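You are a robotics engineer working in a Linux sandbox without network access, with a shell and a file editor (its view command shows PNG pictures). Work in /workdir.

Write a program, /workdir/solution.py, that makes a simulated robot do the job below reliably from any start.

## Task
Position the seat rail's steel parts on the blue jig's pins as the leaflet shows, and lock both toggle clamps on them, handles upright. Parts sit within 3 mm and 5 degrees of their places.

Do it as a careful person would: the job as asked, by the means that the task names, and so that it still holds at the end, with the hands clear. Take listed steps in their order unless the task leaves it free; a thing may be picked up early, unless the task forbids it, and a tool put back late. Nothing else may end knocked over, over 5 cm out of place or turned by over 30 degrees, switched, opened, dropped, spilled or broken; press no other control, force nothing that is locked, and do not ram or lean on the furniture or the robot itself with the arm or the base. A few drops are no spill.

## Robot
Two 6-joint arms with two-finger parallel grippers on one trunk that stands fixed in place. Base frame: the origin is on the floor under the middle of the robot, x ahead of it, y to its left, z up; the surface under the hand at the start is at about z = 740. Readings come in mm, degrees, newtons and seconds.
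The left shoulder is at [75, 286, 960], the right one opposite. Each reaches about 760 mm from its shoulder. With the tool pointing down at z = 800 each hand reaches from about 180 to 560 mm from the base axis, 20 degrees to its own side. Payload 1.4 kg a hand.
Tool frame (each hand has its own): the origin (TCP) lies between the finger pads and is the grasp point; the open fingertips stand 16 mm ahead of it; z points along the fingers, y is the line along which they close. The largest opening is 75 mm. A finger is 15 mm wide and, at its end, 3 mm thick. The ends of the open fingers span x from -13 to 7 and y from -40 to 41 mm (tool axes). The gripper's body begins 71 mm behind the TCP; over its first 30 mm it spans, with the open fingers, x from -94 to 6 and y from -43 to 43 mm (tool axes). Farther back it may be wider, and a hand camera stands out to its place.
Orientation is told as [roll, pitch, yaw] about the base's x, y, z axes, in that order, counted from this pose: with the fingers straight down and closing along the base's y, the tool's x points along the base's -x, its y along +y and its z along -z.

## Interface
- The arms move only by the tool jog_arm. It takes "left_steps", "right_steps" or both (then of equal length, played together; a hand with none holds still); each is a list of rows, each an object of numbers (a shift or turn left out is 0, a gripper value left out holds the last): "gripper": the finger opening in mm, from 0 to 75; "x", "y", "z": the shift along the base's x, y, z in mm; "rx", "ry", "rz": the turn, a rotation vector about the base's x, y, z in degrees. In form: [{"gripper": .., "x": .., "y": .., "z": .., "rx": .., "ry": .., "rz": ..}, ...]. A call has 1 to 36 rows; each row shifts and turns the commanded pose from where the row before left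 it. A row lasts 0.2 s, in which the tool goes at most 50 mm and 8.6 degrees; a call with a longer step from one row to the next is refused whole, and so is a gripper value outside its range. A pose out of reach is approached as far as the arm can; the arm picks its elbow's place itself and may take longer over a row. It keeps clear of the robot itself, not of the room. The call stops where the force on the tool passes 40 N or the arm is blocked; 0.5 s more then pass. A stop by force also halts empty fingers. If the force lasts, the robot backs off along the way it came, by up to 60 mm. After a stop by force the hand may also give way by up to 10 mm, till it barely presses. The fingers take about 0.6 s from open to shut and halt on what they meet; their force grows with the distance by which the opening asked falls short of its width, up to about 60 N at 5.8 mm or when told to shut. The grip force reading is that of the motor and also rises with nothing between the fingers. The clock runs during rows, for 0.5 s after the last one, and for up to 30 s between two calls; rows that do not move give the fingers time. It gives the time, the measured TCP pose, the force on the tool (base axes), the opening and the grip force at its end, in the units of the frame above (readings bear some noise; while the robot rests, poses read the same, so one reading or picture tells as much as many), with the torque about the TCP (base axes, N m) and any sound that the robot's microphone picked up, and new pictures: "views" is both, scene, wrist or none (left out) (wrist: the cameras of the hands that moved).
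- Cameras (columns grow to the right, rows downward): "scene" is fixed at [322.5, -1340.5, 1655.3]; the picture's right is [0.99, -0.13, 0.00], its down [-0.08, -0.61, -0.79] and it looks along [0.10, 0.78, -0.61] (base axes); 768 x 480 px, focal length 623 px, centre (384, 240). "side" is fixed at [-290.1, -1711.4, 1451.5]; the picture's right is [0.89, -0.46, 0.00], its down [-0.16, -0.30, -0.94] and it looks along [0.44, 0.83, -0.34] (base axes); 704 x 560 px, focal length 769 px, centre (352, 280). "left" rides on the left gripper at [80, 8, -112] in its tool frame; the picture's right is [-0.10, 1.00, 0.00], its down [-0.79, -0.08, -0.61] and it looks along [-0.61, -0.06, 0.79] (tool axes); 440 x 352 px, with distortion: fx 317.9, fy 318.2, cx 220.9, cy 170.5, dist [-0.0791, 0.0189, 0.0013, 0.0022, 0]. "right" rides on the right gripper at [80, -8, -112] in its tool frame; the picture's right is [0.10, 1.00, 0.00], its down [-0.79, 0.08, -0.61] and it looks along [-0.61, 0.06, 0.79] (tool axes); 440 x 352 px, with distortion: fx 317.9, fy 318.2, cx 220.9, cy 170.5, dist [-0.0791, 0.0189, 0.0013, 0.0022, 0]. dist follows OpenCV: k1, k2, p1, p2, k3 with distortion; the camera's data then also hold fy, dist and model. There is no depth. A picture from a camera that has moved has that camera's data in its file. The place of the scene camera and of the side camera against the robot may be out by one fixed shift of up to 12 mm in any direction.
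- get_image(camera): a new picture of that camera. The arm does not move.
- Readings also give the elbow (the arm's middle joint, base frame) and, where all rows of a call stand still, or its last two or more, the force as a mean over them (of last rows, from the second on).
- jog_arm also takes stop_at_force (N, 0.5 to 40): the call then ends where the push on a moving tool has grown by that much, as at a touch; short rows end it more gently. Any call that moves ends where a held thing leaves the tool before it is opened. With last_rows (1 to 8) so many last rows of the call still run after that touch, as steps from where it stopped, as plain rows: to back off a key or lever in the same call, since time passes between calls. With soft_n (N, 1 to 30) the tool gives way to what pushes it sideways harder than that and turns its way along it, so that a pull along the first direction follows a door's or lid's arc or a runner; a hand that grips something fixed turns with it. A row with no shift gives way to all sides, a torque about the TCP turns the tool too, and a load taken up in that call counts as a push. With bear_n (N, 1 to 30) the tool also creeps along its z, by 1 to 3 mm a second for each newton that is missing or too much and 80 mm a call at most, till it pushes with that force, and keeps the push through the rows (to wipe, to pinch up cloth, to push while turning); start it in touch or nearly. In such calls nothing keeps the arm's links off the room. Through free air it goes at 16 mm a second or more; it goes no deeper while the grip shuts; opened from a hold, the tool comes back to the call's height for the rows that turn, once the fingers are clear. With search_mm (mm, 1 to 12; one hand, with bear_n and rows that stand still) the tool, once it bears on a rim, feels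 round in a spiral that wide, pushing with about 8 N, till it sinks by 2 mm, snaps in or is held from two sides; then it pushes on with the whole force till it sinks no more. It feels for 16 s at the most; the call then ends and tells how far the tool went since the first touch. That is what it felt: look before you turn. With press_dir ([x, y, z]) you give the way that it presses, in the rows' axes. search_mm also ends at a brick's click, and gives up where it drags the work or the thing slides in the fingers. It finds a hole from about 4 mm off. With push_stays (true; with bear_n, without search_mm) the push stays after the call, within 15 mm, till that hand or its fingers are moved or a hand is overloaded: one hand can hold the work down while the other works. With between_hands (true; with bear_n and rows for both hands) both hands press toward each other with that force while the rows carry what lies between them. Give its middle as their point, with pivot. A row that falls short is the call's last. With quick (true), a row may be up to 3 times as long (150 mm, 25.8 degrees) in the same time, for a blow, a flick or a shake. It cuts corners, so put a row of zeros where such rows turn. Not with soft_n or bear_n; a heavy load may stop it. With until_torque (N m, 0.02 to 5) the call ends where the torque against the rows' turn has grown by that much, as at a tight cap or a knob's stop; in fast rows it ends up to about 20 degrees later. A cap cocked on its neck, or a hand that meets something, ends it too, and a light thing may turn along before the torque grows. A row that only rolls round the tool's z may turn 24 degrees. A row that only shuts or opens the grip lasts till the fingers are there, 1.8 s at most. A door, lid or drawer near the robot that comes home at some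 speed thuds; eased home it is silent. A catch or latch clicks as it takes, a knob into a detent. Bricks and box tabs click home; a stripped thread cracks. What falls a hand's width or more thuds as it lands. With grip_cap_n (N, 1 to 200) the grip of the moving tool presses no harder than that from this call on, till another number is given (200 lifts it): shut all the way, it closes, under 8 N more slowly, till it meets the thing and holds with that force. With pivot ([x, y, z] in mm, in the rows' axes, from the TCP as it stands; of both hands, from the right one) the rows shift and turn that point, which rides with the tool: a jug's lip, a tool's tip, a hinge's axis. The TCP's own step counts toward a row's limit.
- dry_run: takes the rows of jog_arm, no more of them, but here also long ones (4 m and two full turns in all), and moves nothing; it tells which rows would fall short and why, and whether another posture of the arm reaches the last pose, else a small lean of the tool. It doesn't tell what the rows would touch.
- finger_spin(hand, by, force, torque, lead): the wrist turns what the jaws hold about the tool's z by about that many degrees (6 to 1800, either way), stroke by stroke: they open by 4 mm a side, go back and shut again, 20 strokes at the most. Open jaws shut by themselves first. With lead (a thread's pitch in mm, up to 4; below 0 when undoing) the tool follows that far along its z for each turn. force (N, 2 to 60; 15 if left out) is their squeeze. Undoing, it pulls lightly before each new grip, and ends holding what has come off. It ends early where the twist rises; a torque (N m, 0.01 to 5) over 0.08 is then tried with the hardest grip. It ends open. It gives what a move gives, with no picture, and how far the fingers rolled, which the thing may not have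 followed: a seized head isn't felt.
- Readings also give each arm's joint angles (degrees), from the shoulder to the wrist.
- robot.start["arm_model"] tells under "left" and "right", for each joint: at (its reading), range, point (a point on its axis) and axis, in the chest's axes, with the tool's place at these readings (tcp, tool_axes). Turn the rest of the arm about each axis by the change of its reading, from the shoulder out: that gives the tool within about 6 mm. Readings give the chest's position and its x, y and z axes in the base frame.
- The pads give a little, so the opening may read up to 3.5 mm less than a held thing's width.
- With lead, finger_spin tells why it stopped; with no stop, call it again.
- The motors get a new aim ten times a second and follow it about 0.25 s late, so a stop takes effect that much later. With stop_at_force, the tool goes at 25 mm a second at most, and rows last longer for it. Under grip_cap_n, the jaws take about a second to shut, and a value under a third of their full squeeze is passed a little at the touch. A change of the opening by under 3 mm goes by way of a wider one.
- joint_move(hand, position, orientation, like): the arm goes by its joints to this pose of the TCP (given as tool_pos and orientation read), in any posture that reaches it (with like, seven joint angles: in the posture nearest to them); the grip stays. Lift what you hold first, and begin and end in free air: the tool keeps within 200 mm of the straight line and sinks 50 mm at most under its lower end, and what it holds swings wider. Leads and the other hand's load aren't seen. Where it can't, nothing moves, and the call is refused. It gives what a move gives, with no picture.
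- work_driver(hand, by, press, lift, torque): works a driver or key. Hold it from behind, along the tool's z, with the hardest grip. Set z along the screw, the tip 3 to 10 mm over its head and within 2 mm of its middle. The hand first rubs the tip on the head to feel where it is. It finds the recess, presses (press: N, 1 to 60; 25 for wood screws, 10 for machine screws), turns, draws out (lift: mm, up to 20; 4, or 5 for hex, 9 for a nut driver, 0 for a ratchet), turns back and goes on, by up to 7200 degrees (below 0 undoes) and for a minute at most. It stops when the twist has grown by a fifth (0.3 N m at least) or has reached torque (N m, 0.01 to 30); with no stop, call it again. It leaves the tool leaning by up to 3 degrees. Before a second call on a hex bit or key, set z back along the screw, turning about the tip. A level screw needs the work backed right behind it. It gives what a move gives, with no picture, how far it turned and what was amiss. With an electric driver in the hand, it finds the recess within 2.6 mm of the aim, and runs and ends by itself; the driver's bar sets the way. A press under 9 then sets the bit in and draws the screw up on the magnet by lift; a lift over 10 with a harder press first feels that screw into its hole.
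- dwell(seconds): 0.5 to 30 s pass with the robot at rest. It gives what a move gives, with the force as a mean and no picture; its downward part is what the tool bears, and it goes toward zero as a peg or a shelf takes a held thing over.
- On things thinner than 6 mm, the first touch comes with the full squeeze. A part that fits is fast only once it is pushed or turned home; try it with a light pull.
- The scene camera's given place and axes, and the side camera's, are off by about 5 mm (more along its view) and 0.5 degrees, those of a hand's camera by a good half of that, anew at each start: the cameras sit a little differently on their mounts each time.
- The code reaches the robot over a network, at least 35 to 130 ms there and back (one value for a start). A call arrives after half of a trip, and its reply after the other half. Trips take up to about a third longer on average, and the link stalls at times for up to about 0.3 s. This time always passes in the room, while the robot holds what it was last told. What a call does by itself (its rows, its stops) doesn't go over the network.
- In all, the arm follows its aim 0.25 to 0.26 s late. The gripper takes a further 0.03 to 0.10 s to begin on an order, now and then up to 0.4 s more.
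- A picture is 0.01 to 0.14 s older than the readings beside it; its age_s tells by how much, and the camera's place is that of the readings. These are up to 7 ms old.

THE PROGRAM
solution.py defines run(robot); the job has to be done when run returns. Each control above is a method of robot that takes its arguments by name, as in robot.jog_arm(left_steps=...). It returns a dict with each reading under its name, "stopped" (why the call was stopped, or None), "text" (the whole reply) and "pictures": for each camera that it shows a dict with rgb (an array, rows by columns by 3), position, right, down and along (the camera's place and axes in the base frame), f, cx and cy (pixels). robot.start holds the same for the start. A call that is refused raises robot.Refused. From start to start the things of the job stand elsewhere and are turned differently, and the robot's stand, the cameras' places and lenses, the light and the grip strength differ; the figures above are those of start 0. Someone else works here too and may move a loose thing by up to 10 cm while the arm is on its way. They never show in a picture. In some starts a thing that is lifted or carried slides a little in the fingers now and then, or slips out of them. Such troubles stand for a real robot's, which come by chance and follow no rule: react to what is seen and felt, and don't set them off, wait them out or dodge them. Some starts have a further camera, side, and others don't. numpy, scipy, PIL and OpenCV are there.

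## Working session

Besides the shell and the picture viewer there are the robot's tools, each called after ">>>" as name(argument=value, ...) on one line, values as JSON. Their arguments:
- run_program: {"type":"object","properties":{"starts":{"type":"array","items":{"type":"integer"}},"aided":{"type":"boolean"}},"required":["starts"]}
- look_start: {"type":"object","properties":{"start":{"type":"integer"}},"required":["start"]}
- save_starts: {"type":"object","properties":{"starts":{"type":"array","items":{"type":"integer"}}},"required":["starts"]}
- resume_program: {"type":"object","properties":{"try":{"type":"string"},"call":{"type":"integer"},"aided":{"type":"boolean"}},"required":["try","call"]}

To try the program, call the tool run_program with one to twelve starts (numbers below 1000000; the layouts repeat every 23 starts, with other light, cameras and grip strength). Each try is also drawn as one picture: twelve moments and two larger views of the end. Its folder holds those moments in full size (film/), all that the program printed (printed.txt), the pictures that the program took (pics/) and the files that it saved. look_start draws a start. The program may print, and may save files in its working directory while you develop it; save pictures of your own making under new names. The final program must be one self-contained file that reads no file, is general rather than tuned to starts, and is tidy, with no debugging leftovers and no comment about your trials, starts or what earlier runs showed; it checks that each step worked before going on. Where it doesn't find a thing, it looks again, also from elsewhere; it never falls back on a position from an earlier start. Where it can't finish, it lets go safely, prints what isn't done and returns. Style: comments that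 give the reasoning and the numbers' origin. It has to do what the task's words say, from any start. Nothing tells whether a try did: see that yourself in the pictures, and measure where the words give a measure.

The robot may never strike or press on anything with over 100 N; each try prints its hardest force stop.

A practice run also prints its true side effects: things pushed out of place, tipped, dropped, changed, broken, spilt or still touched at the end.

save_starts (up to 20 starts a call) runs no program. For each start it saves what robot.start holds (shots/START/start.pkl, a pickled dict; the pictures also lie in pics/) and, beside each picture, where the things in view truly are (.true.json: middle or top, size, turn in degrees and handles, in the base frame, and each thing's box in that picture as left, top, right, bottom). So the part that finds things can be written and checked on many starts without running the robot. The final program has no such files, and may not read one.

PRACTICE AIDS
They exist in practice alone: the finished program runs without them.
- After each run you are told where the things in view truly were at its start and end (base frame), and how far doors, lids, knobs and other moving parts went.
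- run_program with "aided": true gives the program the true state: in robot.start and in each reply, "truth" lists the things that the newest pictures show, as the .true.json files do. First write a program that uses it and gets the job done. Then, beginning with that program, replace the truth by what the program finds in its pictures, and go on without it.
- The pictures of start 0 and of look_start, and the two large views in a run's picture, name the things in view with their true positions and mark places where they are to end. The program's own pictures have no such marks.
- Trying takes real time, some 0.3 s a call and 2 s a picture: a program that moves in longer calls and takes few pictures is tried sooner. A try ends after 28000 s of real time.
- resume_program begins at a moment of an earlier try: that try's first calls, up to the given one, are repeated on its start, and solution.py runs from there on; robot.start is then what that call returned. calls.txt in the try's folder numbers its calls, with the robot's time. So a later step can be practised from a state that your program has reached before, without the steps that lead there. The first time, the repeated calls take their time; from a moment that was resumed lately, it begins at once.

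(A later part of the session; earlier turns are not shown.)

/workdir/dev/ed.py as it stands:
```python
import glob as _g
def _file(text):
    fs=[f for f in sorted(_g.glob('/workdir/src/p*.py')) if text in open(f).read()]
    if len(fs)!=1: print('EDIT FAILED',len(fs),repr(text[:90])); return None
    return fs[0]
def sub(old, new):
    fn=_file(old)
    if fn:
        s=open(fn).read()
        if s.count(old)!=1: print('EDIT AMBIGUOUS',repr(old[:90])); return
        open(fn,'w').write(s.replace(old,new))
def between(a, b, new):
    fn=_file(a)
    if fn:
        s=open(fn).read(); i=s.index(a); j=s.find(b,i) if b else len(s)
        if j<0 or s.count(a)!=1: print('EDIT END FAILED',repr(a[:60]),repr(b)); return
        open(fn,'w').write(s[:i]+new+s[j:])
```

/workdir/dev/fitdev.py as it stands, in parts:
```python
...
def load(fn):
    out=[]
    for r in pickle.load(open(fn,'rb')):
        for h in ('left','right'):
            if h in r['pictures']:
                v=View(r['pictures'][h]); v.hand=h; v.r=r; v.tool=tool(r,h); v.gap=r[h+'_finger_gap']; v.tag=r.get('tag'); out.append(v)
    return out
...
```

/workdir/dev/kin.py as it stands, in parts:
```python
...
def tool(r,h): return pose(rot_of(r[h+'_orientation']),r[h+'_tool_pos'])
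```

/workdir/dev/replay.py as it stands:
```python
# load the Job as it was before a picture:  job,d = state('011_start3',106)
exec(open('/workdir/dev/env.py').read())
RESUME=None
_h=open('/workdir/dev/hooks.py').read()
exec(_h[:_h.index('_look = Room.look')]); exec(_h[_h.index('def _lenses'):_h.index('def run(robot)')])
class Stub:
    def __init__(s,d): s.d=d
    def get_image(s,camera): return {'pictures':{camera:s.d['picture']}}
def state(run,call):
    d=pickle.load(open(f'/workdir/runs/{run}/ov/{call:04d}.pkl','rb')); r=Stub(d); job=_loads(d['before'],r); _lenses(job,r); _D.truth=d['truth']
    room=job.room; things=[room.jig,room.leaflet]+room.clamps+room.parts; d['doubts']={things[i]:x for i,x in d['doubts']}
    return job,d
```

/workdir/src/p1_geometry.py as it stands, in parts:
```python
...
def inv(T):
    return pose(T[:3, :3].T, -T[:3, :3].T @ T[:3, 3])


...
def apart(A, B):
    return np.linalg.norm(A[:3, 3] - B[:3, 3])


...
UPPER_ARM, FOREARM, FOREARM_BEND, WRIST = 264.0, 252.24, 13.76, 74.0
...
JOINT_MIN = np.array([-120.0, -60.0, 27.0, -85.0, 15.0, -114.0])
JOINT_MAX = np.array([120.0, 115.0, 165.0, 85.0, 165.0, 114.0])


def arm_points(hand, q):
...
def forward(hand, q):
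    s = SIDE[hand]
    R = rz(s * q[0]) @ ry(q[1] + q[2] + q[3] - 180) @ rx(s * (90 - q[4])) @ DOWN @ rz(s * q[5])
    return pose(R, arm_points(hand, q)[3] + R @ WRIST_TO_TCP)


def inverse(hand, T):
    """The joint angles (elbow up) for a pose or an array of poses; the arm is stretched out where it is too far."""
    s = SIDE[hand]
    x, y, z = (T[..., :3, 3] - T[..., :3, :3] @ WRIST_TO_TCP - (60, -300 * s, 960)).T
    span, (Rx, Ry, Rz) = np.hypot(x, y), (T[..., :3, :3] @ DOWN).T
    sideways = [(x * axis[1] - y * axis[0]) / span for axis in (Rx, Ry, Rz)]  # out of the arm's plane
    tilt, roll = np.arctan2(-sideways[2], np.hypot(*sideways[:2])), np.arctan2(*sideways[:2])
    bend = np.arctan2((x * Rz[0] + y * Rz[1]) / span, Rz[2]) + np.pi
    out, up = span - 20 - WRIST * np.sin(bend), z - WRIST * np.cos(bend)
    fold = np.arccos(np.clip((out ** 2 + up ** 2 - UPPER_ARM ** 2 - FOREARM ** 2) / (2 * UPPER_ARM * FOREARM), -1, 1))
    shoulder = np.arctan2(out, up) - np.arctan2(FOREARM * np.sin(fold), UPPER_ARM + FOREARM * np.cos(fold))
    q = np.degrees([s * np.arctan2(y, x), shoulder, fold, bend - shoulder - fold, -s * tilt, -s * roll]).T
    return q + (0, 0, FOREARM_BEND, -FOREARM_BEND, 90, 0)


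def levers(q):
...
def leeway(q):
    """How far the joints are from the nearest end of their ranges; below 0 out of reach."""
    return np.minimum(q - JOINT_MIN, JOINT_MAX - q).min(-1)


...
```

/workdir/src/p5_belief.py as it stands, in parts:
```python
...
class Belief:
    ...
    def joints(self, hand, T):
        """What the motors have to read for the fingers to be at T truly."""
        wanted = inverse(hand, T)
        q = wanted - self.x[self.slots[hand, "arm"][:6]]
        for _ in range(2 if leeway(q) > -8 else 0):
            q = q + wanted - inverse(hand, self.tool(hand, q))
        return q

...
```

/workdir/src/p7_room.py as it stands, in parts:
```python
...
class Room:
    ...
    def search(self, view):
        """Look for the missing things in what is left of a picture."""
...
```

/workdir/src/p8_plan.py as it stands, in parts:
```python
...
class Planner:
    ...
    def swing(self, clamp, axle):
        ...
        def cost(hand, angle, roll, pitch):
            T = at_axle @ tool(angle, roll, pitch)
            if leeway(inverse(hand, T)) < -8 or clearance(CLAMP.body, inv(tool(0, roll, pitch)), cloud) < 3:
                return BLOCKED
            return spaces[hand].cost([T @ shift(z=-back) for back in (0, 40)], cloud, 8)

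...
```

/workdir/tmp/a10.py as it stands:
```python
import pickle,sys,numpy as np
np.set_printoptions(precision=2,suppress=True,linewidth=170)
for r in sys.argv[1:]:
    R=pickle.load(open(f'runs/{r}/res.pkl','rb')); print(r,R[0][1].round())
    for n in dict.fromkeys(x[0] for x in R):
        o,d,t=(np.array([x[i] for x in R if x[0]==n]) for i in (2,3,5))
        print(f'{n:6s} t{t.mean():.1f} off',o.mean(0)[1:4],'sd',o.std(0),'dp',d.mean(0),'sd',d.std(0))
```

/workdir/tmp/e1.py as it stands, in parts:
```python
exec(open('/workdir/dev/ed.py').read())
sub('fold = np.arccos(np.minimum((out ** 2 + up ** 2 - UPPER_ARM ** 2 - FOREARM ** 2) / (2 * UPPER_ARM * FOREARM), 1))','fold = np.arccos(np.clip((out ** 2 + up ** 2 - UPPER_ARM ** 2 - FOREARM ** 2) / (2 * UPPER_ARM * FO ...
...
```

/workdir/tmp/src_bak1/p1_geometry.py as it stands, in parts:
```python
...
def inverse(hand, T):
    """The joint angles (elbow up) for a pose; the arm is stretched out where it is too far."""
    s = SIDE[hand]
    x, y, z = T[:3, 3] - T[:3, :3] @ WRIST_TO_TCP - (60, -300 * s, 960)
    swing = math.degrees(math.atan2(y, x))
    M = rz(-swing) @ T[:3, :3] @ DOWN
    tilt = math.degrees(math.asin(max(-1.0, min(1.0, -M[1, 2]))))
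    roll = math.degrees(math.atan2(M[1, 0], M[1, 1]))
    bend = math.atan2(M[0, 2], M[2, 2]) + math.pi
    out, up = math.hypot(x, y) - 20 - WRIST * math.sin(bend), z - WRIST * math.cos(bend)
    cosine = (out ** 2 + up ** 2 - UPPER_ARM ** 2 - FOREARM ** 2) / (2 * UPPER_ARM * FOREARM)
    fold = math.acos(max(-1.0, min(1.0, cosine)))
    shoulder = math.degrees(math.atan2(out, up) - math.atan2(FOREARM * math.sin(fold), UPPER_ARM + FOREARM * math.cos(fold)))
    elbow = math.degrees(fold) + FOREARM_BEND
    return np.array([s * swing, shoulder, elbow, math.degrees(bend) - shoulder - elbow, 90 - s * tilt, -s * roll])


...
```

```bash
cd /workdir; python3 tmp/a10.py 041_start72; cut -c13-140 runs/041_start72/dev.txt
```

```text
041_start72 [ 0. 40. 43. 85. 90. -0.]
[40. 43. 85.] t5.4 off [-0.06  0.21 -5.45] sd [0.09 0.24 0.57 0.21 0.07 0.06] dp [22.53 -0.25  1.27] sd [2.2  0.64 1.89]
[57. 43. 75.] t5.4 off [ 0.01  0.25 -0.09] sd [0.07 0.53 0.65 0.24 0.05 0.09] dp [-0.66 -0.3  -1.12] sd [1.49 0.69 3.35]
[57. 60. 20.] t5.4 off [ 0.04  0.03 -0.04] sd [0.03 0.32 0.58 0.31 0.05 0.03] dp [-0.12 -0.07 -0.53] sd [1.56 0.37 3.53]
[57. 33. 80.] t5.4 off [ 0.11  0.14 -6.53] sd [0.11 0.74 0.47 0.44 0.08 0.15] dp [27.23 -0.92 -0.23] sd [1.83 0.85 5.81]
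s] [40. 43. 85.] [-0.1  0.3 -0.4 -5.9 -0.  -0. ] [26.3  0.5  1.8] [ 1.   1.2 -0.1] 5.4
s]    dwell [ 0.2 -0.4 -5.9] [ 0.2 -0.4 -5.9] [26.2  0.5  1.8] [0.7, 0.1, -0.5]
s]    dwell [ 0.2 -0.4 -5.9] [ 0.2 -0.4 -5.9] [26.2  0.5  1.8] [2.2, 0.1, -0.7]
s]    dwell [ 0.2 -0.4 -5.9] [ 0.2 -0.4 -5.9] [26.2  0.4  1.8] [2.0, 0.1, 0.1]
s]    dwell [ 0.2 -0.4 -5.9] [ 0.2 -0.4 -5.9] [26.2  0.4  1.8] [1.6, -0.2, -0.8]
s]    dwell [ 0.2 -0.3 -5.9] [ 0.2 -0.4 -5.9] [26.1  0.4  1.8] [2.4, 0.1, 0.0]
s]    dwell [ 0.2 -0.3 -5.9] [ 0.2 -0.4 -5.9] [26.1  0.4  1.8] [0.8, 0.0, 0.0]
s]    dwell [ 0.2 -0.3 -5.9] [ 0.2 -0.4 -5.9] [26.1  0.4  1.8] [1.6, 0.0, -0.8]
s]    dwell [ 0.2 -0.3 -5.9] [ 0.2 -0.3 -5.9] [26.1  0.4  1.8] [1.5, 0.3, -1.2]
s]    dwell [ 0.1 -0.2 -6. ] [ 0.2 -0.3 -5.9] [26.   0.3  1.8] [2.0, 0.5, -0.4]
s]    dwell [ 0.1 -0.2 -6. ] [ 0.2 -0.3 -5.9] [26.   0.3  1.8] [1.2, 0.0, -0.2]
s] [40. 43. 85.] [-0.  -0.3  1.  -5.2  0.2  0.2] [18.9  0.5 -0.5] [-1.3  0.6 -2.2] 5.399999999999999
s] [40. 43. 85.] [ 0.  -0.3  0.2 -5.6  0.  -0. ] [22.8 -0.3  2.9] [-2.9 -0.4 -2.4] 5.399999999999999
s] [40. 43. 85.] [ 0.1  0.3 -0.4 -5.4  0.1 -0. ] [24.3 -0.2  1.1] [ 1.4 -0.2 -0.6] 5.300000000000004
s] [40. 43. 85.] [-0.  -0.2  0.4 -5.4  0.   0.1] [21.6  0.   1.7] [ 1.3 -0.2  0.4] 5.399999999999999
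s] [40. 43. 85.] [ 0.1 -0.   0.9 -5.5  0.  -0. ] [20.8 -1.  -2.2] [-1.4 -0.4 -2. ] 5.399999999999999
s] [40. 43. 85.] [ 0.2 -0.1 -0.3 -5.2  0.1  0.1] [22.9 -1.3  3.9] [-1.   0.1 -2.6] 5.399999999999999
s] [57. 43. 75.] [ 0.   0.8  0.3  0.  -0.1 -0.1] [-2.5 -0.2 -7.5] [ 5.7 -0.3  0.8] 5.399999999999999
s]    dwell [ 0.6  0.7 -0.3] [ 0.7  0.5 -0.1] [-2.5 -0.3 -7.7] [4.0, 1.0, 1.7]
s]    dwell [ 0.6  0.7 -0.3] [ 0.7  0.5 -0.1] [-2.5 -0.3 -7.7] [4.5, -0.4, -0.1]
s]    dwell [ 0.6  0.6 -0.2] [ 0.6  0.5 -0.1] [-2.5 -0.3 -7.6] [4.3, -0.5, -0.5]
s]    dwell [ 0.6  0.6 -0.2] [ 0.6  0.5 -0.2] [-2.5 -0.3 -7.6] [4.5, 0.2, 0.2]
s]    dwell [ 0.6  0.6 -0.2] [ 0.6  0.6 -0.2] [-2.5 -0.3 -7.5] [3.9, 0.1, -0.1]
s]    dwell [ 0.6  0.6 -0.2] [ 0.6  0.6 -0.2] [-2.5 -0.3 -7.5] [5.4, 0.3, 0.5]
s]    dwell [ 0.6  0.6 -0.2] [ 0.6  0.6 -0.2] [-2.5 -0.3 -7.4] [4.2, -0.4, 0.1]
s]    dwell [ 0.6  0.6 -0.2] [ 0.6  0.6 -0.2] [-2.6 -0.4 -7.3] [4.0, 0.0, -0.4]
s]    dwell [ 0.6  0.6 -0.2] [ 0.6  0.6 -0.2] [-2.6 -0.4 -7.3] [3.8, 0.2, 0.5]
s]    dwell [ 0.6  0.6 -0.2] [ 0.6  0.6 -0.2] [-2.6 -0.4 -7.2] [3.9, -0.2, -0.3]
s] [57. 43. 75.] [ 0.2 -0.1 -0.1  0.1 -0.1  0.1] [ 0.  -1.7  1.1] [ 2.4 -0.1  0.1] 5.400000000000006
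s] [57. 43. 75.] [ 0.1  0.3 -0.3  0.  -0.  -0.2] [ 1.  -0.4 -0.7] [ 3.4 -0.2  1.3] 5.3999999999999915
s] [57. 43. 75.] [ 0.1  0.1 -0.3  0.2 -0.   0.1] [ 0.3 -0.6  0.7] [3.2 1.1 0.9] 5.400000000000006
s] [57. 43. 75.] [ 0.   0.4 -0.1 -0.2  0.  -0. ] [ 0.7 -0.1 -2.3] [ 3.7 -0.5  0.5] 5.299999999999997
s] [57. 43. 75.] [ 0.  -0.9  0.8 -0.2  0.  -0. ] [-1.   0.   3.9] [-1.1 -0.2  0. ] 5.5
s] [57. 43. 75.] [-0.1 -0.5  1.6 -0.6  0.  -0. ] [-3.1  0.8 -2.8] [1.3 1.3 0.8] 5.400000000000006
s] [57. 60. 20.] [ 0.   0.1  0.6 -0.3  0.  -0. ] [-2.1  0.1 -5. ] [ 0.5  0.6 -0.2] 5.400000000000006
s]    dwell [ 0.2  0.6 -0.3] [ 0.2  0.6 -0.3] [-2.   0.1 -4.9] [0.7, -0.1, -0.7]
s]    dwell [ 0.2  0.6 -0.3] [ 0.2  0.6 -0.3] [-2.   0.1 -4.8] [0.9, -0.3, -0.7]
s]    dwell [ 0.2  0.5 -0.2] [ 0.2  0.6 -0.3] [-2.   0.1 -4.7] [0.6, -0.2, 0.0]
s]    dwell [ 0.1  0.7 -0.4] [ 0.2  0.6 -0.3] [-1.9  0.1 -4.6] [1.0, 0.1, -0.8]
s]    dwell [ 0.1  0.7 -0.4] [ 0.2  0.6 -0.3] [-1.9  0.1 -4.5] [0.0, -0.4, -0.2]
s]    dwell [ 0.1  0.6 -0.4] [ 0.2  0.6 -0.3] [-1.8  0.1 -4.6] [1.6, -0.4, 0.5]
s]    dwell [ 0.1  0.6 -0.4] [ 0.2  0.6 -0.3] [-1.7  0.1 -4.6] [0.4, 0.4, -0.4]
s]    dwell [ 0.1  0.6 -0.4] [ 0.2  0.6 -0.3] [-1.7  0.1 -4.5] [0.6, 0.1, -0.6]
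s]    dwell [ 0.1  0.6 -0.3] [ 0.2  0.6 -0.3] [-1.7  0.1 -4.4] [1.0, 0.3, 0.3]
s]    dwell [ 0.2  0.5 -0.3] [ 0.2  0.6 -0.3] [-1.6  0.1 -4.3] [0.6, -0.6, -0.7]
s] [57. 60. 20.] [ 0.  -0.3  0.5 -0.3  0.  -0.1] [-0.8 -0.1  0. ] [ 0.6 -0.3  0.3] 5.400000000000006
s] [57. 60. 20.] [ 0.  -0.2 -0.1 -0.  -0.1  0. ] [ 1.  -0.7  3.1] [-1.  -0.3  0.1] 5.400000000000006
s] [57. 60. 20.] [-0.  -0.   0.7 -0.3  0.   0. ] [-2.   0.5 -3.3] [ 2.  -0.4 -0.2] 5.299999999999983
s] [57. 60. 20.] [-0.   0.1 -0.  -0.   0.1 -0. ] [ 0.1  0.4 -1.1] [ 0.3 -0.2  0.4] 5.400000000000006
s] [57. 60. 20.] [ 0.1 -0.2 -0.6  0.2  0.1  0. ] [ 2.7 -0.3  5.7] [ 1.1 -0.7  0.5] 5.400000000000006
s] [57. 60. 20.] [ 0.   0.7 -0.9  0.6  0.1  0. ] [ 0.3 -0.3 -3.1] [ 3.8  0.  -0.9] 5.400000000000006
s] anchor [-0.1  0.8  0.4  0.9  0.   0. ]
s] [57. 33. 80.] [ 0.1  0.3 -0.5 -6.  -0.   0.1] [27.2 -1.   1.4] [ 1.4 -0.6 -0.5] 5.400000000000006
s]    dwell [ 0.2 -0.4 -6.1] [ 0.1 -0.2 -6.2] [27.1 -0.9  1.4] [1.4, -0.6, 0.0]
s]    dwell [ 0.2 -0.4 -6.1] [ 0.1 -0.2 -6.2] [27.1 -0.9  1.4] [1.3, -0.3, 0.1]
s]    dwell [ 0.2 -0.4 -6.1] [ 0.1 -0.2 -6.2] [27.1 -0.8  1.4] [1.0, 0.0, -1.0]
s]    dwell [ 0.2 -0.4 -6.1] [ 0.1 -0.2 -6.2] [27.1 -0.8  1.4] [1.0, -0.1, -0.4]
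s]    dwell [ 0.2 -0.3 -6.2] [ 0.1 -0.2 -6.2] [27.  -0.7  1.4] [1.3, 0.2, -1.4]
s]    dwell [ 0.2 -0.3 -6.2] [ 0.1 -0.2 -6.2] [27.  -0.7  1.4] [1.6, -0.7, -1.2]
s]    dwell [ 0.1 -0.2 -6.2] [ 0.1 -0.2 -6.2] [27.  -0.6  1.3] [1.7, -1.1, -2.0]
s]    dwell [ 0.1 -0.1 -6.3] [ 0.1 -0.2 -6.2] [26.9 -0.6  1.3] [0.9, 0.0, -0.5]
s]    dwell [ 0.1 -0.1 -6.3] [ 0.1 -0.1 -6.2] [26.9 -0.5  1.3] [0.7, -1.1, -1.6]
s]    dwell [ 0.1 -0.1 -6.3] [ 0.1 -0.1 -6.2] [26.9 -0.5  1.3] [1.2, -0.7, -1.2]
s] [57. 33. 80.] [-0.1 -0.   0.3 -5.9 -0.1 -0. ] [24.   0.2 -0.3] [ 1.8 -0.1 -1.4] 5.400000000000006
s] [57. 33. 80.] [-0.  -0.6  0.1 -6.9  0.1  0. ] [29.3  0.3  6.1] [-5.2 -0.6 -2.2] 5.400000000000006
s] [57. 33. 80.] [ 0.1  1.1 -0.2 -6.9  0.  -0.1] [29.3 -0.8 -7.2] [-0.9  0.4 -0.9] 5.399999999999977
s] [57. 33. 80.] [ 0.1 -0.2  1.1 -7.   0.   0.1] [26.6 -1.3 -2. ] [-1.3 -0.2 -1.9] 5.5
s] [57. 33. 80.] [ 0.3 -1.   0.2 -6.8  0.1 -0. ] [28.6 -2.2  8.6] [-5.5 -0.6 -2.5] 5.400000000000006
s] [57. 33. 80.] [ 0.2  1.1 -0.  -6.2  0.1  0.4] [25.6 -1.7 -8.2] [ 1.5 -0.2 -2.3] 5.5
```

```bash
cd /workdir; python3 - <<'E'
import re,glob,numpy as np
np.set_printoptions(precision=1,suppress=True,linewidth=170)
R=[]
for f in glob.glob('runs/03[5-9]*/dev.txt'):
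    for l in open(f):
        m=re.search(r'travel (\w+) \[(.*?)\] q\[(.*?)\] off\[(.*?)\]',l)
        if m: R.append([m[1]=='left']+[float(x) for i in (2,3,4) for x in m[i].split()])
R=np.array(R); print(len(R))
k=(R[:,7]>70)&(R[:,6]<50)
S=R[k]; print(S[np.argsort(S[:,7]-.6*S[:,6])][-22:])
print(R[np.abs(R[:,13])>2])
E
python3 - <<'E'
import pickle
d=pickle.load(open('/workdir/shots/3/start.pkl','rb'))
for j in d['arm_model']['left']['joints'] if 'joints' in d['arm_model']['left'] else [d['arm_model']['left']]: print(j)
E
```

```text
1831
[[   1.   348.9 -123.3  932.8   55.    57.    30.    75.    93.     9.    -0.1    0.3   -0.3    0.1    0.3   -0.1]
 [   0.   578.1 -417.5  868.9  -12.    65.    31.    76.   106.    58.     0.     0.2   -0.7    0.4   -0.2    0.1]
 [   0.   386.    52.3  857.5   52.    62.    36.    80.    89.   -45.     0.1    1.1    0.3   -0.5    0.3    0.3]
 [   1.   562.4  260.2  883.3    0.    57.    41.    83.    94.   105.    -0.1    0.4   -0.5   -0.1    0.    -0.4]
 [   1.   467.8   44.5 1001.5   33.    45.    36.    80.   100.    31.     0.3    0.3   -0.8    0.3    0.2    0.1]
 [   0.   552.1 -466.9  918.6  -23.    57.    34.    79.    59.   -73.     0.1   -0.9    1.6   -0.9    0.6    0.4]
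 [   0.   471.5  -52.7  797.4   21.    73.    37.    81.    71.    61.    -0.1   -0.3    0.1   -0.3   -0.     0.3]
 [   0.   527.7  -55.   868.6   28.    68.    25.    74.   100.    26.     0.1   -0.3    0.5   -1.    -0.1   -0. ]
 [   0.   459.9  -47.4  999.7   32.    46.    36.    81.   100.    27.     0.    -0.3    0.5   -0.6    0.    -0.2]
 [   0.   459.7    5.5  977.4   39.    49.    32.    79.   102.    37.     0.     1.    -0.5    0.4   -0.1    0.1]
 [   0.   427.1   -0.9 1001.8   40.    44.    38.    83.   100.    35.    -0.2    0.6   -1.6    0.8   -0.2   -0.1]
 [   1.   464.4   59.7 1004.6   32.    46.    36.    82.   100.    24.    -0.1   -0.2   -0.3    0.    -0.2   -0. ]
 [   0.   470.1  -44.5  998.9   33.    46.    34.    81.   100.    30.     0.     0.6   -0.8    0.7   -0.2    0.1]
 [   0.   414.5  104.7  865.1   56.    66.    30.    80.   101.  -107.     0.3   -0.2    1.4   -1.     0.1    0.2]
 [   1.   539.4  253.7  854.     5.    66.    33.    82.    77.   -48.     0.1   -0.4   -0.2   -1.     0.1    0. ]
 [   0.   453.9  -10.8  992.8   35.    50.    31.    81.    96.    27.    -0.1    0.2   -1.4    0.7   -0.1   -0.3]
 [   0.   532.8 -147.5  873.    20.    65.    30.    81.    85.   -41.     0.    -0.3   -1.1   -0.1    0.     0.2]
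 [   0.   460.6  -49.5 1000.9   33.    48.    32.    83.   101.    31.     0.2    0.2   -0.4   -0.1    0.1    0.3]
 [   0.   420.2   43.   985.6   43.    50.    31.    83.    98.    40.    -0.1   -0.1    0.3   -0.3   -0.2   -0. ]
 [   0.   505.8 -549.3  882.9  -25.    63.    31.    83.    87.   -93.    -0.1    0.4   -1.     0.6   -0.1   -0. ]
 [   0.   563.6 -294.6  874.9    2.    65.    28.    82.    79.   -65.     0.2   -1.4    2.4   -1.5    0.5    0.3]
 [   0.   529.5 -149.   867.2   20.    68.    24.    84.    86.   -41.     0.1   -0.3    0.6   -0.6    0.2   -0.2]]
[[  1.  223.8 -62.3 808.7  62.   61.   65.   76.   71.   -2.   -0.5  -2.   -4.4  -4.3   3.2   2.3]
 [  0.  212.9 -19.3 814.4  36.   29.  132.   28.   52.   85.    1.3  -2.2  -2.8  -2.7   0.4  -1.8]]
{'at': [45.88, 20.68, 0.0, 73.27, 84.13, 89.55, 45.15], 'range': [[-148.0, 173.0], [-88.0, 118.0], [0.0, 0.0], [2.0, 175.0], [-88.0, 88.0], [2.0, 178.0], [-118.0, 118.0]], 'point': [[60.0, 300.0, -40.9], [73.9, 285.6, 0.0], [73.9, 285.6, 0.0], [138.8, 218.7, 247.0], [311.8, 40.3, 290.0], [341.1, 10.2, 217.3], [314.2, 37.5, 180.7]], 'axis': [[0.0, 0.0, -1.0], [0.7179, 0.6962, 0.0], [0.0, 0.0, 0.0], [0.7179, 0.6962, 0.0], [0.7179, 0.6962, 0.0], [0.6958, -0.7175, 0.0335], [-0.0177, 0.0295, 0.9994]], 'slides': [False, False, False, False, False, False, False], 'tcp': [272.5, 34.2, 49.0], 'tool_axes': [[-0.9998, 0.0126, -0.018], [0.0131, 0.9995, -0.0293], [0.0177, -0.0295, -0.9994]]}
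```

View /workdir/runs/041_start72/film.png

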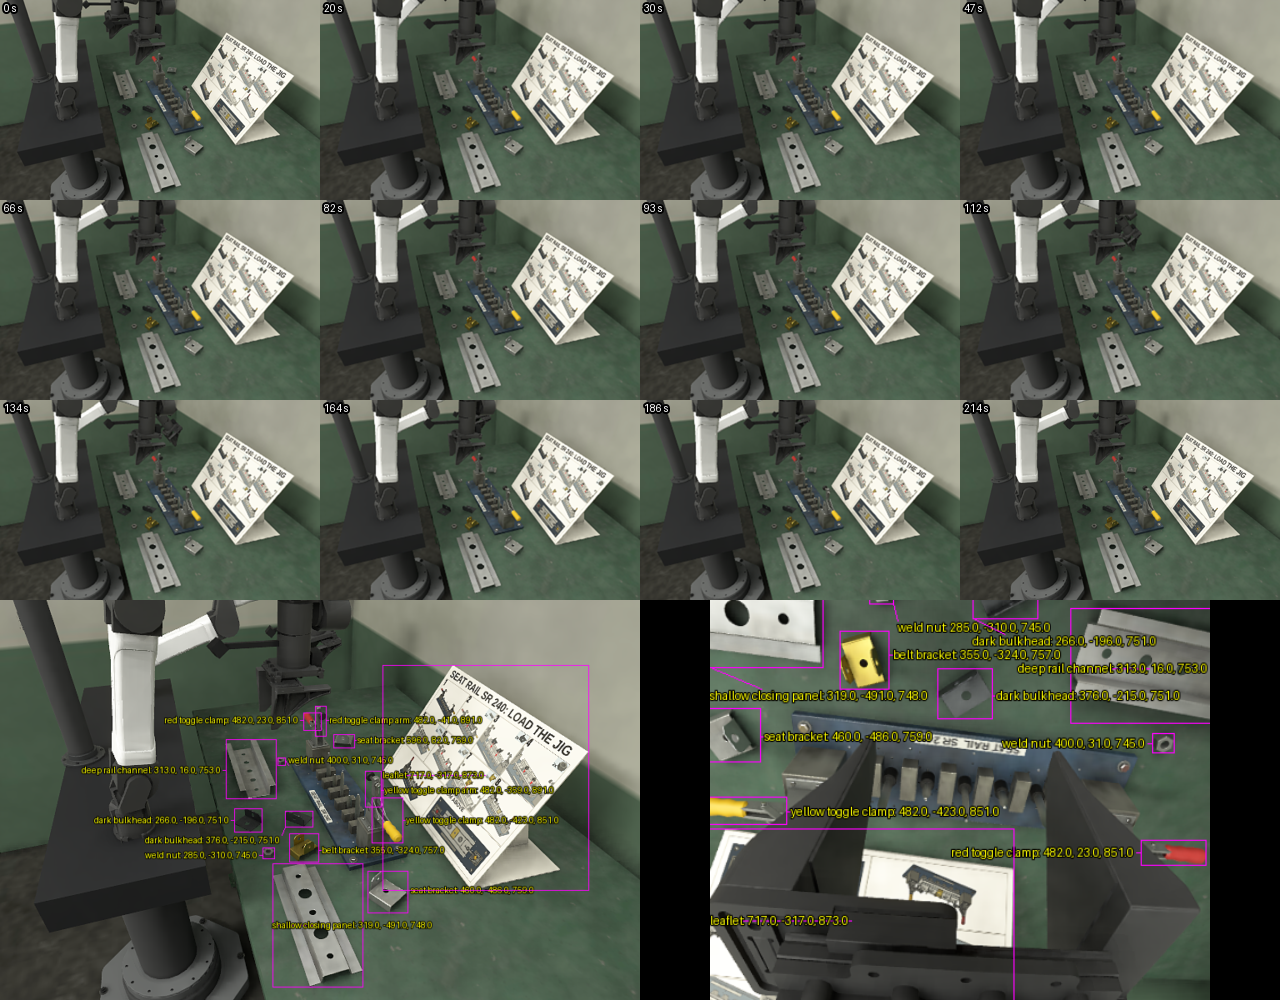

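```bash
cd /workdir; cat > tmp/j1.py <<'E'
exec(open('/workdir/dev/replay.py').read())
def j2(self,hand,T,n=2):
    # start from the wrist's error, which is most of it
    S=T
    for _ in range(n+1):
        q=inverse(hand,S)
        if leeway(q)<-25: break
        S=forward(hand,q)@inv(self.tool(hand,q))@T
    return inverse(hand,S)
for run,c,hand in (('039_start64',45,'right'),('039_start54',54,'left'),('039_start54',269,'right')):
    job,d=state(run,c); b=job.belief; print(b.x[b.slots[hand,'arm']].round(1))
    rng=np.random.default_rng(0)
    for lo,hi in ((22,30),(30,40),(40,50),(50,120)):
        E=[]
        for _ in range(150):
            q=rng.uniform([-30,30,lo,0,40,-110],[60,80,hi,85,140,110]); T=b.tool(hand,q)
            E.append([apart(b.tool(hand,f),T) for f in (b.joints(hand,T),j2(b,hand,T,0),j2(b,hand,T,1),j2(b,hand,T,2),j2(b,hand,T,3))])
        print(lo,hi,np.median(E,0),np.max(E,0))
t=time.time(); [b.joints(hand,T) for _ in range(200)]; print((time.time()-t)/200); t=time.time(); [j2(b,hand,T,1) for _ in range(200)]; print((time.time()-t)/200)
E
OMP_NUM_THREADS=1 python3 tmp/j1.py
```

```text
[ 0.1  0.6  0.6  3.4 -0.3  2.2  0.1  0.1  0.1 -0.1 13.6 -1.7 -0.3  0.2  0.3  0.  -0.8 -0.4 -0.1  0.1 -0.1  0. ]
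22 30 [8.  1.5 0.1 0.  0. ] [17.4  2.4  0.2  0.   0. ]
30 40 [3.8 1.4 0.1 0.  0. ] [17.4  2.4  0.2  0.   0. ]
40 50 [1.6 1.2 0.1 0.  0. ] [6.5 2.2 0.2 0.  0. ]
50 120 [0.  0.8 0.1 0.  0. ] [5.2 1.8 0.1 0.  0. ]
[ 0.4  1.3 -0.   1.5  1.  -2.5 -0.  -0.  -0.  -0.2 10.5  7.7  0.4  0.2 -0.2  0.  -0.2 -0.2 -1.  -0.   0.  -0. ]
22 30 [9.7 0.8 0.  0.  0. ] [17.6  1.4  0.1  0.   0. ]
30 40 [2.1 0.7 0.  0.  0. ] [19.8  1.4  0.1  0.   0. ]
40 50 [0.8 0.7 0.  0.  0. ] [21.   1.2  0.1  0.   0. ]
50 120 [0.  0.5 0.  0.  0. ] [3.  1.2 0.1 0.  0. ]
[-0.5  1.  -0.3  3.6 -0.8 -1.6  0.   0.   0.   0.1 15.1 -0.9  2.1 -0.   0.5 -0.  -0.1 -0.4  0.1 -0.  -0.1  0. ]
22 30 [8.6 0.7 0.  0.  0. ] [17.   1.1  0.1  0.   0. ]
30 40 [9.9 0.7 0.  0.  0. ] [16.3  1.1  0.1  0.   0. ]
40 50 [2.5 0.8 0.  0.  0. ] [19.   1.3  0.1  0.   0. ]
50 120 [0.1 0.9 0.  0.  0. ] [5.2 1.4 0.1 0.  0. ]
0.0004419362545013428
0.0005591261386871338
```

```bash
cd /workdir; cat > tmp/e17.py <<'E'
exec(open('/workdir/dev/ed.py').read())
between('''        wanted = inverse(hand, T)
''','''        return q

    def camera''','''        q = inverse(hand, T)
        for _ in range(2 if leeway(q) > HOPELESS else 0):
            q = inverse(hand, forward(hand, q) @ inv(self.tool(hand, q)) @ T)
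''')
sub('''JOINT_MAX = np.array([120.0, 115.0, 165.0, 85.0, 165.0, 114.0])
''','''JOINT_MAX = np.array([120.0, 115.0, 165.0, 85.0, 165.0, 114.0])
HOPELESS = -19.0  # a leeway that no error of the arm makes up for; for the elbow, 25 mm beyond its reach
''')
sub('''an array of poses; the arm is stretched out where it is too far."""''','''an array of poses. Where it is too far, the elbow's angle goes on below straight."""''')
sub('''    fold = np.arccos(np.clip((out ** 2 + up ** 2 - UPPER_ARM ** 2 - FOREARM ** 2) / (2 * UPPER_ARM * FOREARM), -1, 1))
''','''    cosine = (out ** 2 + up ** 2 - UPPER_ARM ** 2 - FOREARM ** 2) / (2 * UPPER_ARM * FOREARM)
    fold, beyond = np.arccos(np.clip(cosine, -1, 1)), np.maximum(cosine - 1, 0) / 2
''')
sub("shoulder, fold, bend - shoulder - fold,","shoulder, fold - beyond, bend - shoulder - fold,")
sub("if leeway(inverse(hand, T)) < -8 or","if leeway(inverse(hand, T)) < HOPELESS or")
E
python3 tmp/e17.py; OMP_NUM_THREADS=1 python3 tmp/j1.py | head -5; OMP_NUM_THREADS=1 python3 tmp/plan.py 20; ls shots/20/pics
```

```text
[ 0.1  0.6  0.6  3.4 -0.3  2.2  0.1  0.1  0.1 -0.1 13.6 -1.7 -0.3  0.2  0.3  0.  -0.8 -0.4 -0.1  0.1 -0.1  0. ]
22 30 [0.1 1.1 0.1 0.  0. ] [0.2 2.3 0.2 0.  0. ]
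30 40 [0.1 1.4 0.1 0.  0. ] [0.2 2.3 0.2 0.  0. ]
40 50 [0.1 1.2 0.1 0.  0. ] [0.2 2.2 0.2 0.  0. ]
50 120 [0.1 0.8 0.1 0.  0. ] [0.1 1.8 0.1 0.  0. ]
20 12s **chan[264. 256.]** buR4p40 buR6p40 **nut[ 607. -242.]** **nut[347.  51.]** **pane[ 745. -328.]** seL12p-30e> seL2p-20 **seat[ 792. -204.]** beR4p40 R R
000_left.json
000_left.png
000_left.true.json
000_right.json
000_right.png
000_right.true.json
000_scene.json
000_scene.png
000_scene.true.json
000_side.json
000_side.png
000_side.true.json
```

View /workdir/runs/038_start66/film.png

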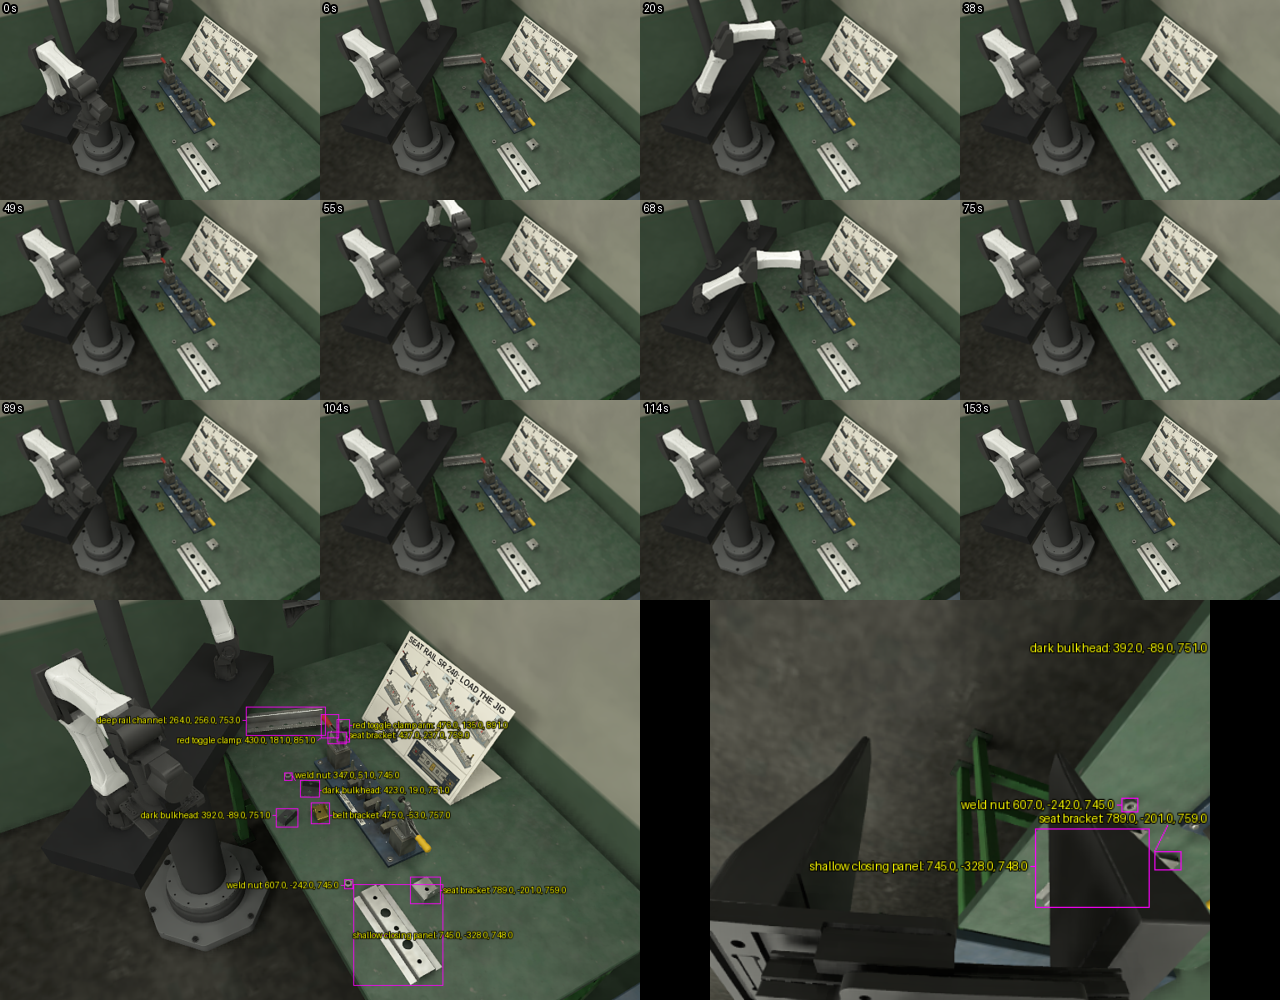

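```bash
cd /workdir; for f in $(grep -l "left the tool" runs/0[23]*/dev.txt); do echo "== $f"; grep -B4 -m2 '!!.*left the tool' $f | cut -c1-150 | grep -v "nudge\|settle"; done 2>/dev/null | tail -60; python3 - <<'E'
import pickle,glob
d=pickle.load(open(sorted(glob.glob('/workdir/runs/039_start64/ov/*.pkl'))[8],'rb')); print(d['truth'][:2])
E
```

```text
[  53    176s] slide miss [-0.3  0.1  1.3 -0.1  0.1  0. ] F[ 0.6 -1.1 -3. ] (1 calls, cpu 0.0)
[  54    179s] !! stopped in row 10 (right hand): the held thing left the tool; the commanded pose is now the measured one | right joints allow a turn
--
[  90    255s] slide miss [ 0.7 -0.8 -0.5 -0.  -0.   0. ] F[-0.4  1.3 -0.6] (1 calls, cpu 0.0)
[  95    272s]   !! stopped in row 4 (right hand): the held thing left the tool; the commanded pose is now the measured one | right joints allow a tur
== runs/033_start26/dev.txt
[  81    220s] slide miss [-0.3  0.  -0.3  0.   0.  -0. ] F[ 0.7  0.2 -0.5] (1 calls, cpu 0.0)
[  86    236s]   !! stopped in row 4 (right hand): the held thing left the tool; the commanded pose is now the measured one | right joints allow a tur
--
[  94    251s] slide miss [-0.  -0.2 -0.6 -0.2 -0.1 -0. ] F[-1.8  0.9 -0.2] (1 calls, cpu 0.0)
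[  99    268s]   !! stopped in row 4 (right hand): the held thing left the tool; the commanded pose is now the measured one | right joints allow a tur
== runs/034_start10/dev.txt
[  36    118s] slide miss [ 0.7  0.  -0.6  0.2  0.1 -0.1] F[ 1.  -0.6 -0.1] (1 calls, cpu 0.0)
[  38    124s] grip 0 cap 200 -> 48.1 49.7N (1 calls, cpu 0.0)
[  39    126s]   !! stopped in row 6 (right hand): the held thing left the tool; the commanded pose is now the measured one | right joints allow a tur
--
[  52    147s] slide miss [ 2.2 -1.   0.1  0.3  0.3  0. ] F[-1.1  2.4  0.1] (1 calls, cpu 0.0)
[  54    153s] grip 0 cap 30 -> 48.6 29.7N (1 calls, cpu 0.0)
[  55    155s]   !! stopped in row 8 (right hand): the held thing left the tool; the commanded pose is now the measured one | right joints allow a tur
== runs/034_start19/dev.txt
[ 147    477s] grip 0 cap 200 -> 44.1 57.6N (1 calls, cpu 0.0)
[ 148    480s] slide miss [ 0.1 -0.2  1.3  0.   0.1  0.1] F[-1.6  1.1 -3.1] (1 calls, cpu 0.0)
[ 149    483s] !! stopped in row 11 (right hand): the held thing left the tool; the commanded pose is now the measured one | right joints allow a turn
--
[ 247    774s] grip 0 cap 22 -> 48.2 17.6N (1 calls, cpu 0.0)
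[ 248    778s] slide miss [-0.7  1.4  0.5 -0.2 -0.  -0. ] F[-0.1 -0.3 -3.1] (1 calls, cpu 0.0)
[ 253    799s] !! stopped in row 5 (right hand): the held thing left the tool; the commanded pose is now the measured one | right joints allow a turn 
== runs/034_start26/dev.txt
[  40    132s] slide miss [ 0.7 -1.6 -0.5  0.  -0.   0. ] F[-1.3  1.5  0.1] (1 calls, cpu 0.0)
[  42    138s] grip 0 cap 200 -> 47.8 57.8N (1 calls, cpu 0.0)
[  43    140s]   !! stopped in row 7 (right hand): the held thing left the tool; the commanded pose is now the measured one | right joints allow a tur
--
[ 109    327s] slide miss [ 0.4 -0.8 -0.6  0.   0.  -0.1] F[0.7 1.  0.7] (1 calls, cpu 0.0)
[ 111    333s] grip 0 cap 200 -> 44.1 57.6N (1 calls, cpu 0.0)
[ 112    334s]   !! stopped in row 5 (right hand): the held thing left the tool; the commanded pose is now the measured one | right joints allow a tur
== runs/034_start42/dev.txt
[  37    127s] slide miss [ 0.6 -2.5  2.3  0.2 -0.   0.1] F[-0.3  1.  -0.7] (1 calls, cpu 0.0)
[  39    134s] grip 0 cap 200 -> 47.9 58.1N (1 calls, cpu 0.0)
[  40    135s]   !! stopped in row 7 (right hand): the held thing left the tool; the commanded pose is now the measured one | right joints allow a tur
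--
[ 109    326s] grip 0 cap 200 -> 43.9 57.4N (1 calls, cpu 0.0)
[ 110    328s]   !! stopped in row 6 (right hand): the held thing left the tool; the commanded pose is now the measured one | right joints allow a tur
== runs/035_start10/dev.txt
[ 291    950s]   grip 0 cap 200 -> 1.1 49.7N (1 calls, cpu 0.0)
[ 292    954s]   slide miss [ 0.5  0.6  0.9  0.1  0.1 -0.1] F[ 3.4 -1.7 -0.7] (1 calls, cpu 0.0)
[ 293    954s]   look left: seat * q0.68 sh0.8 s3 e[-0.2  5.  -0.8] -0d tilt1/0 (1 calls, cpu 0.6)
[ 293    954s] put seat bracket left jig[ 0. 90. 64.]@0
[ 294    958s]     !! stopped in row 12 (left hand): the held thing left the tool; the commanded pose is now the measured one | left joints allow a tu
== runs/035_start42/dev.txt
[ 303    978s]   grip 0 cap 200 -> 33.0 58.0N (1 calls, cpu 0.0)
[ 304    981s]   slide miss [ 0.6  0.2  0.6 -0.1 -0.1 -0. ] F[ 1.7 -0.6 -2. ] (1 calls, cpu 0.0)
[ 305    981s]   look right: seat * q0.61 sh0.9 s6 e[1.6 3.  0.1] -0d tilt2/0 (1 calls, cpu 0.5)
[ 305    981s] put seat bracket right table[ 497.6 -495.7  740. ]@-11
[ 307    986s]     !! stopped in row 3 (right hand): the held thing left the tool; the commanded pose is now the measured one | right joints allow a t
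== runs/037_start55/dev.txt
[ 177    594s]   grip 0 cap 200 -> 18.4 54.0N (1 calls, cpu 0.0)
[ 178    598s]   slide miss [ 1.6 -0.8 -1.3  0.4  0.1  0.1] F[ 1.1 -0.8 -0.3] (1 calls, cpu 0.0)
[ 179    598s]   look left: jig q0.61 sh0.1 s3; nut* q0.61 sh0.6 s1 e[-12.5   3.8  -0.3] 0d tilt1/2 (1 calls, cpu 0.7)
[ 179    598s] put nut left table[389.2  66.8 740. ]@-116
[ 181    611s]     !! stopped in row 19 (left hand): the held thing left the tool; the commanded pose is now the measured one | left joints allow a tu
[{'name': 'deep rail channel', 'centre': [363.0, 51.0, 753.0], 'size': [240.0, 84.0, 26.0], 'yaw': -89.0, 'tilt': 0, 'foot_top_z': [740.0, 766.0]}, {'name': 'shallow closing panel', 'centre': [437.0, -519.0, 748.0], 'size': [240.0, 84.0, 16.0], 'yaw': 178.0, 'tilt': 0, 'foot_top_z': [740.0, 756.0]}]
```

```bash
cd /workdir; ls; wc -l src/*; cat dev/build.sh; cat dev/limit; ls runs | tail -20
```

```text
dev
pics
runs
shots
solution.py
src
start0
tmp
   158 src/p1_geometry.py
   125 src/p2_shapes.py
   200 src/p3_kinds.py
   242 src/p4_vision.py
   142 src/p5_belief.py
   124 src/p6_arm.py
   222 src/p7_room.py
   411 src/p8_plan.py
   376 src/p9_job.py
  2000 total
#!/bin/bash
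# build.sh            dev build     build.sh TRY CALL   dev build that resumes     build.sh final
cd /workdir
cat src/p*.py > solution.py
if [ "$1" != final ]; then
  if [ -n "$1" ]; then echo "RESUME = ('$1', $2)" >> solution.py; else echo "RESUME = None" >> solution.py; fi
  cat dev/hooks.py $3 >> solution.py
fi
python3 -m py_compile solution.py && rm -rf __pycache__
1650
037_start94
038_start54
038_start56
038_start60
038_start61
038_start62
038_start63
038_start64
038_start65
038_start66
038_start67
038_start72
038_start75
039_start54
039_start56
039_start64
040_start54
040_start64
040_start72
041_start72
```

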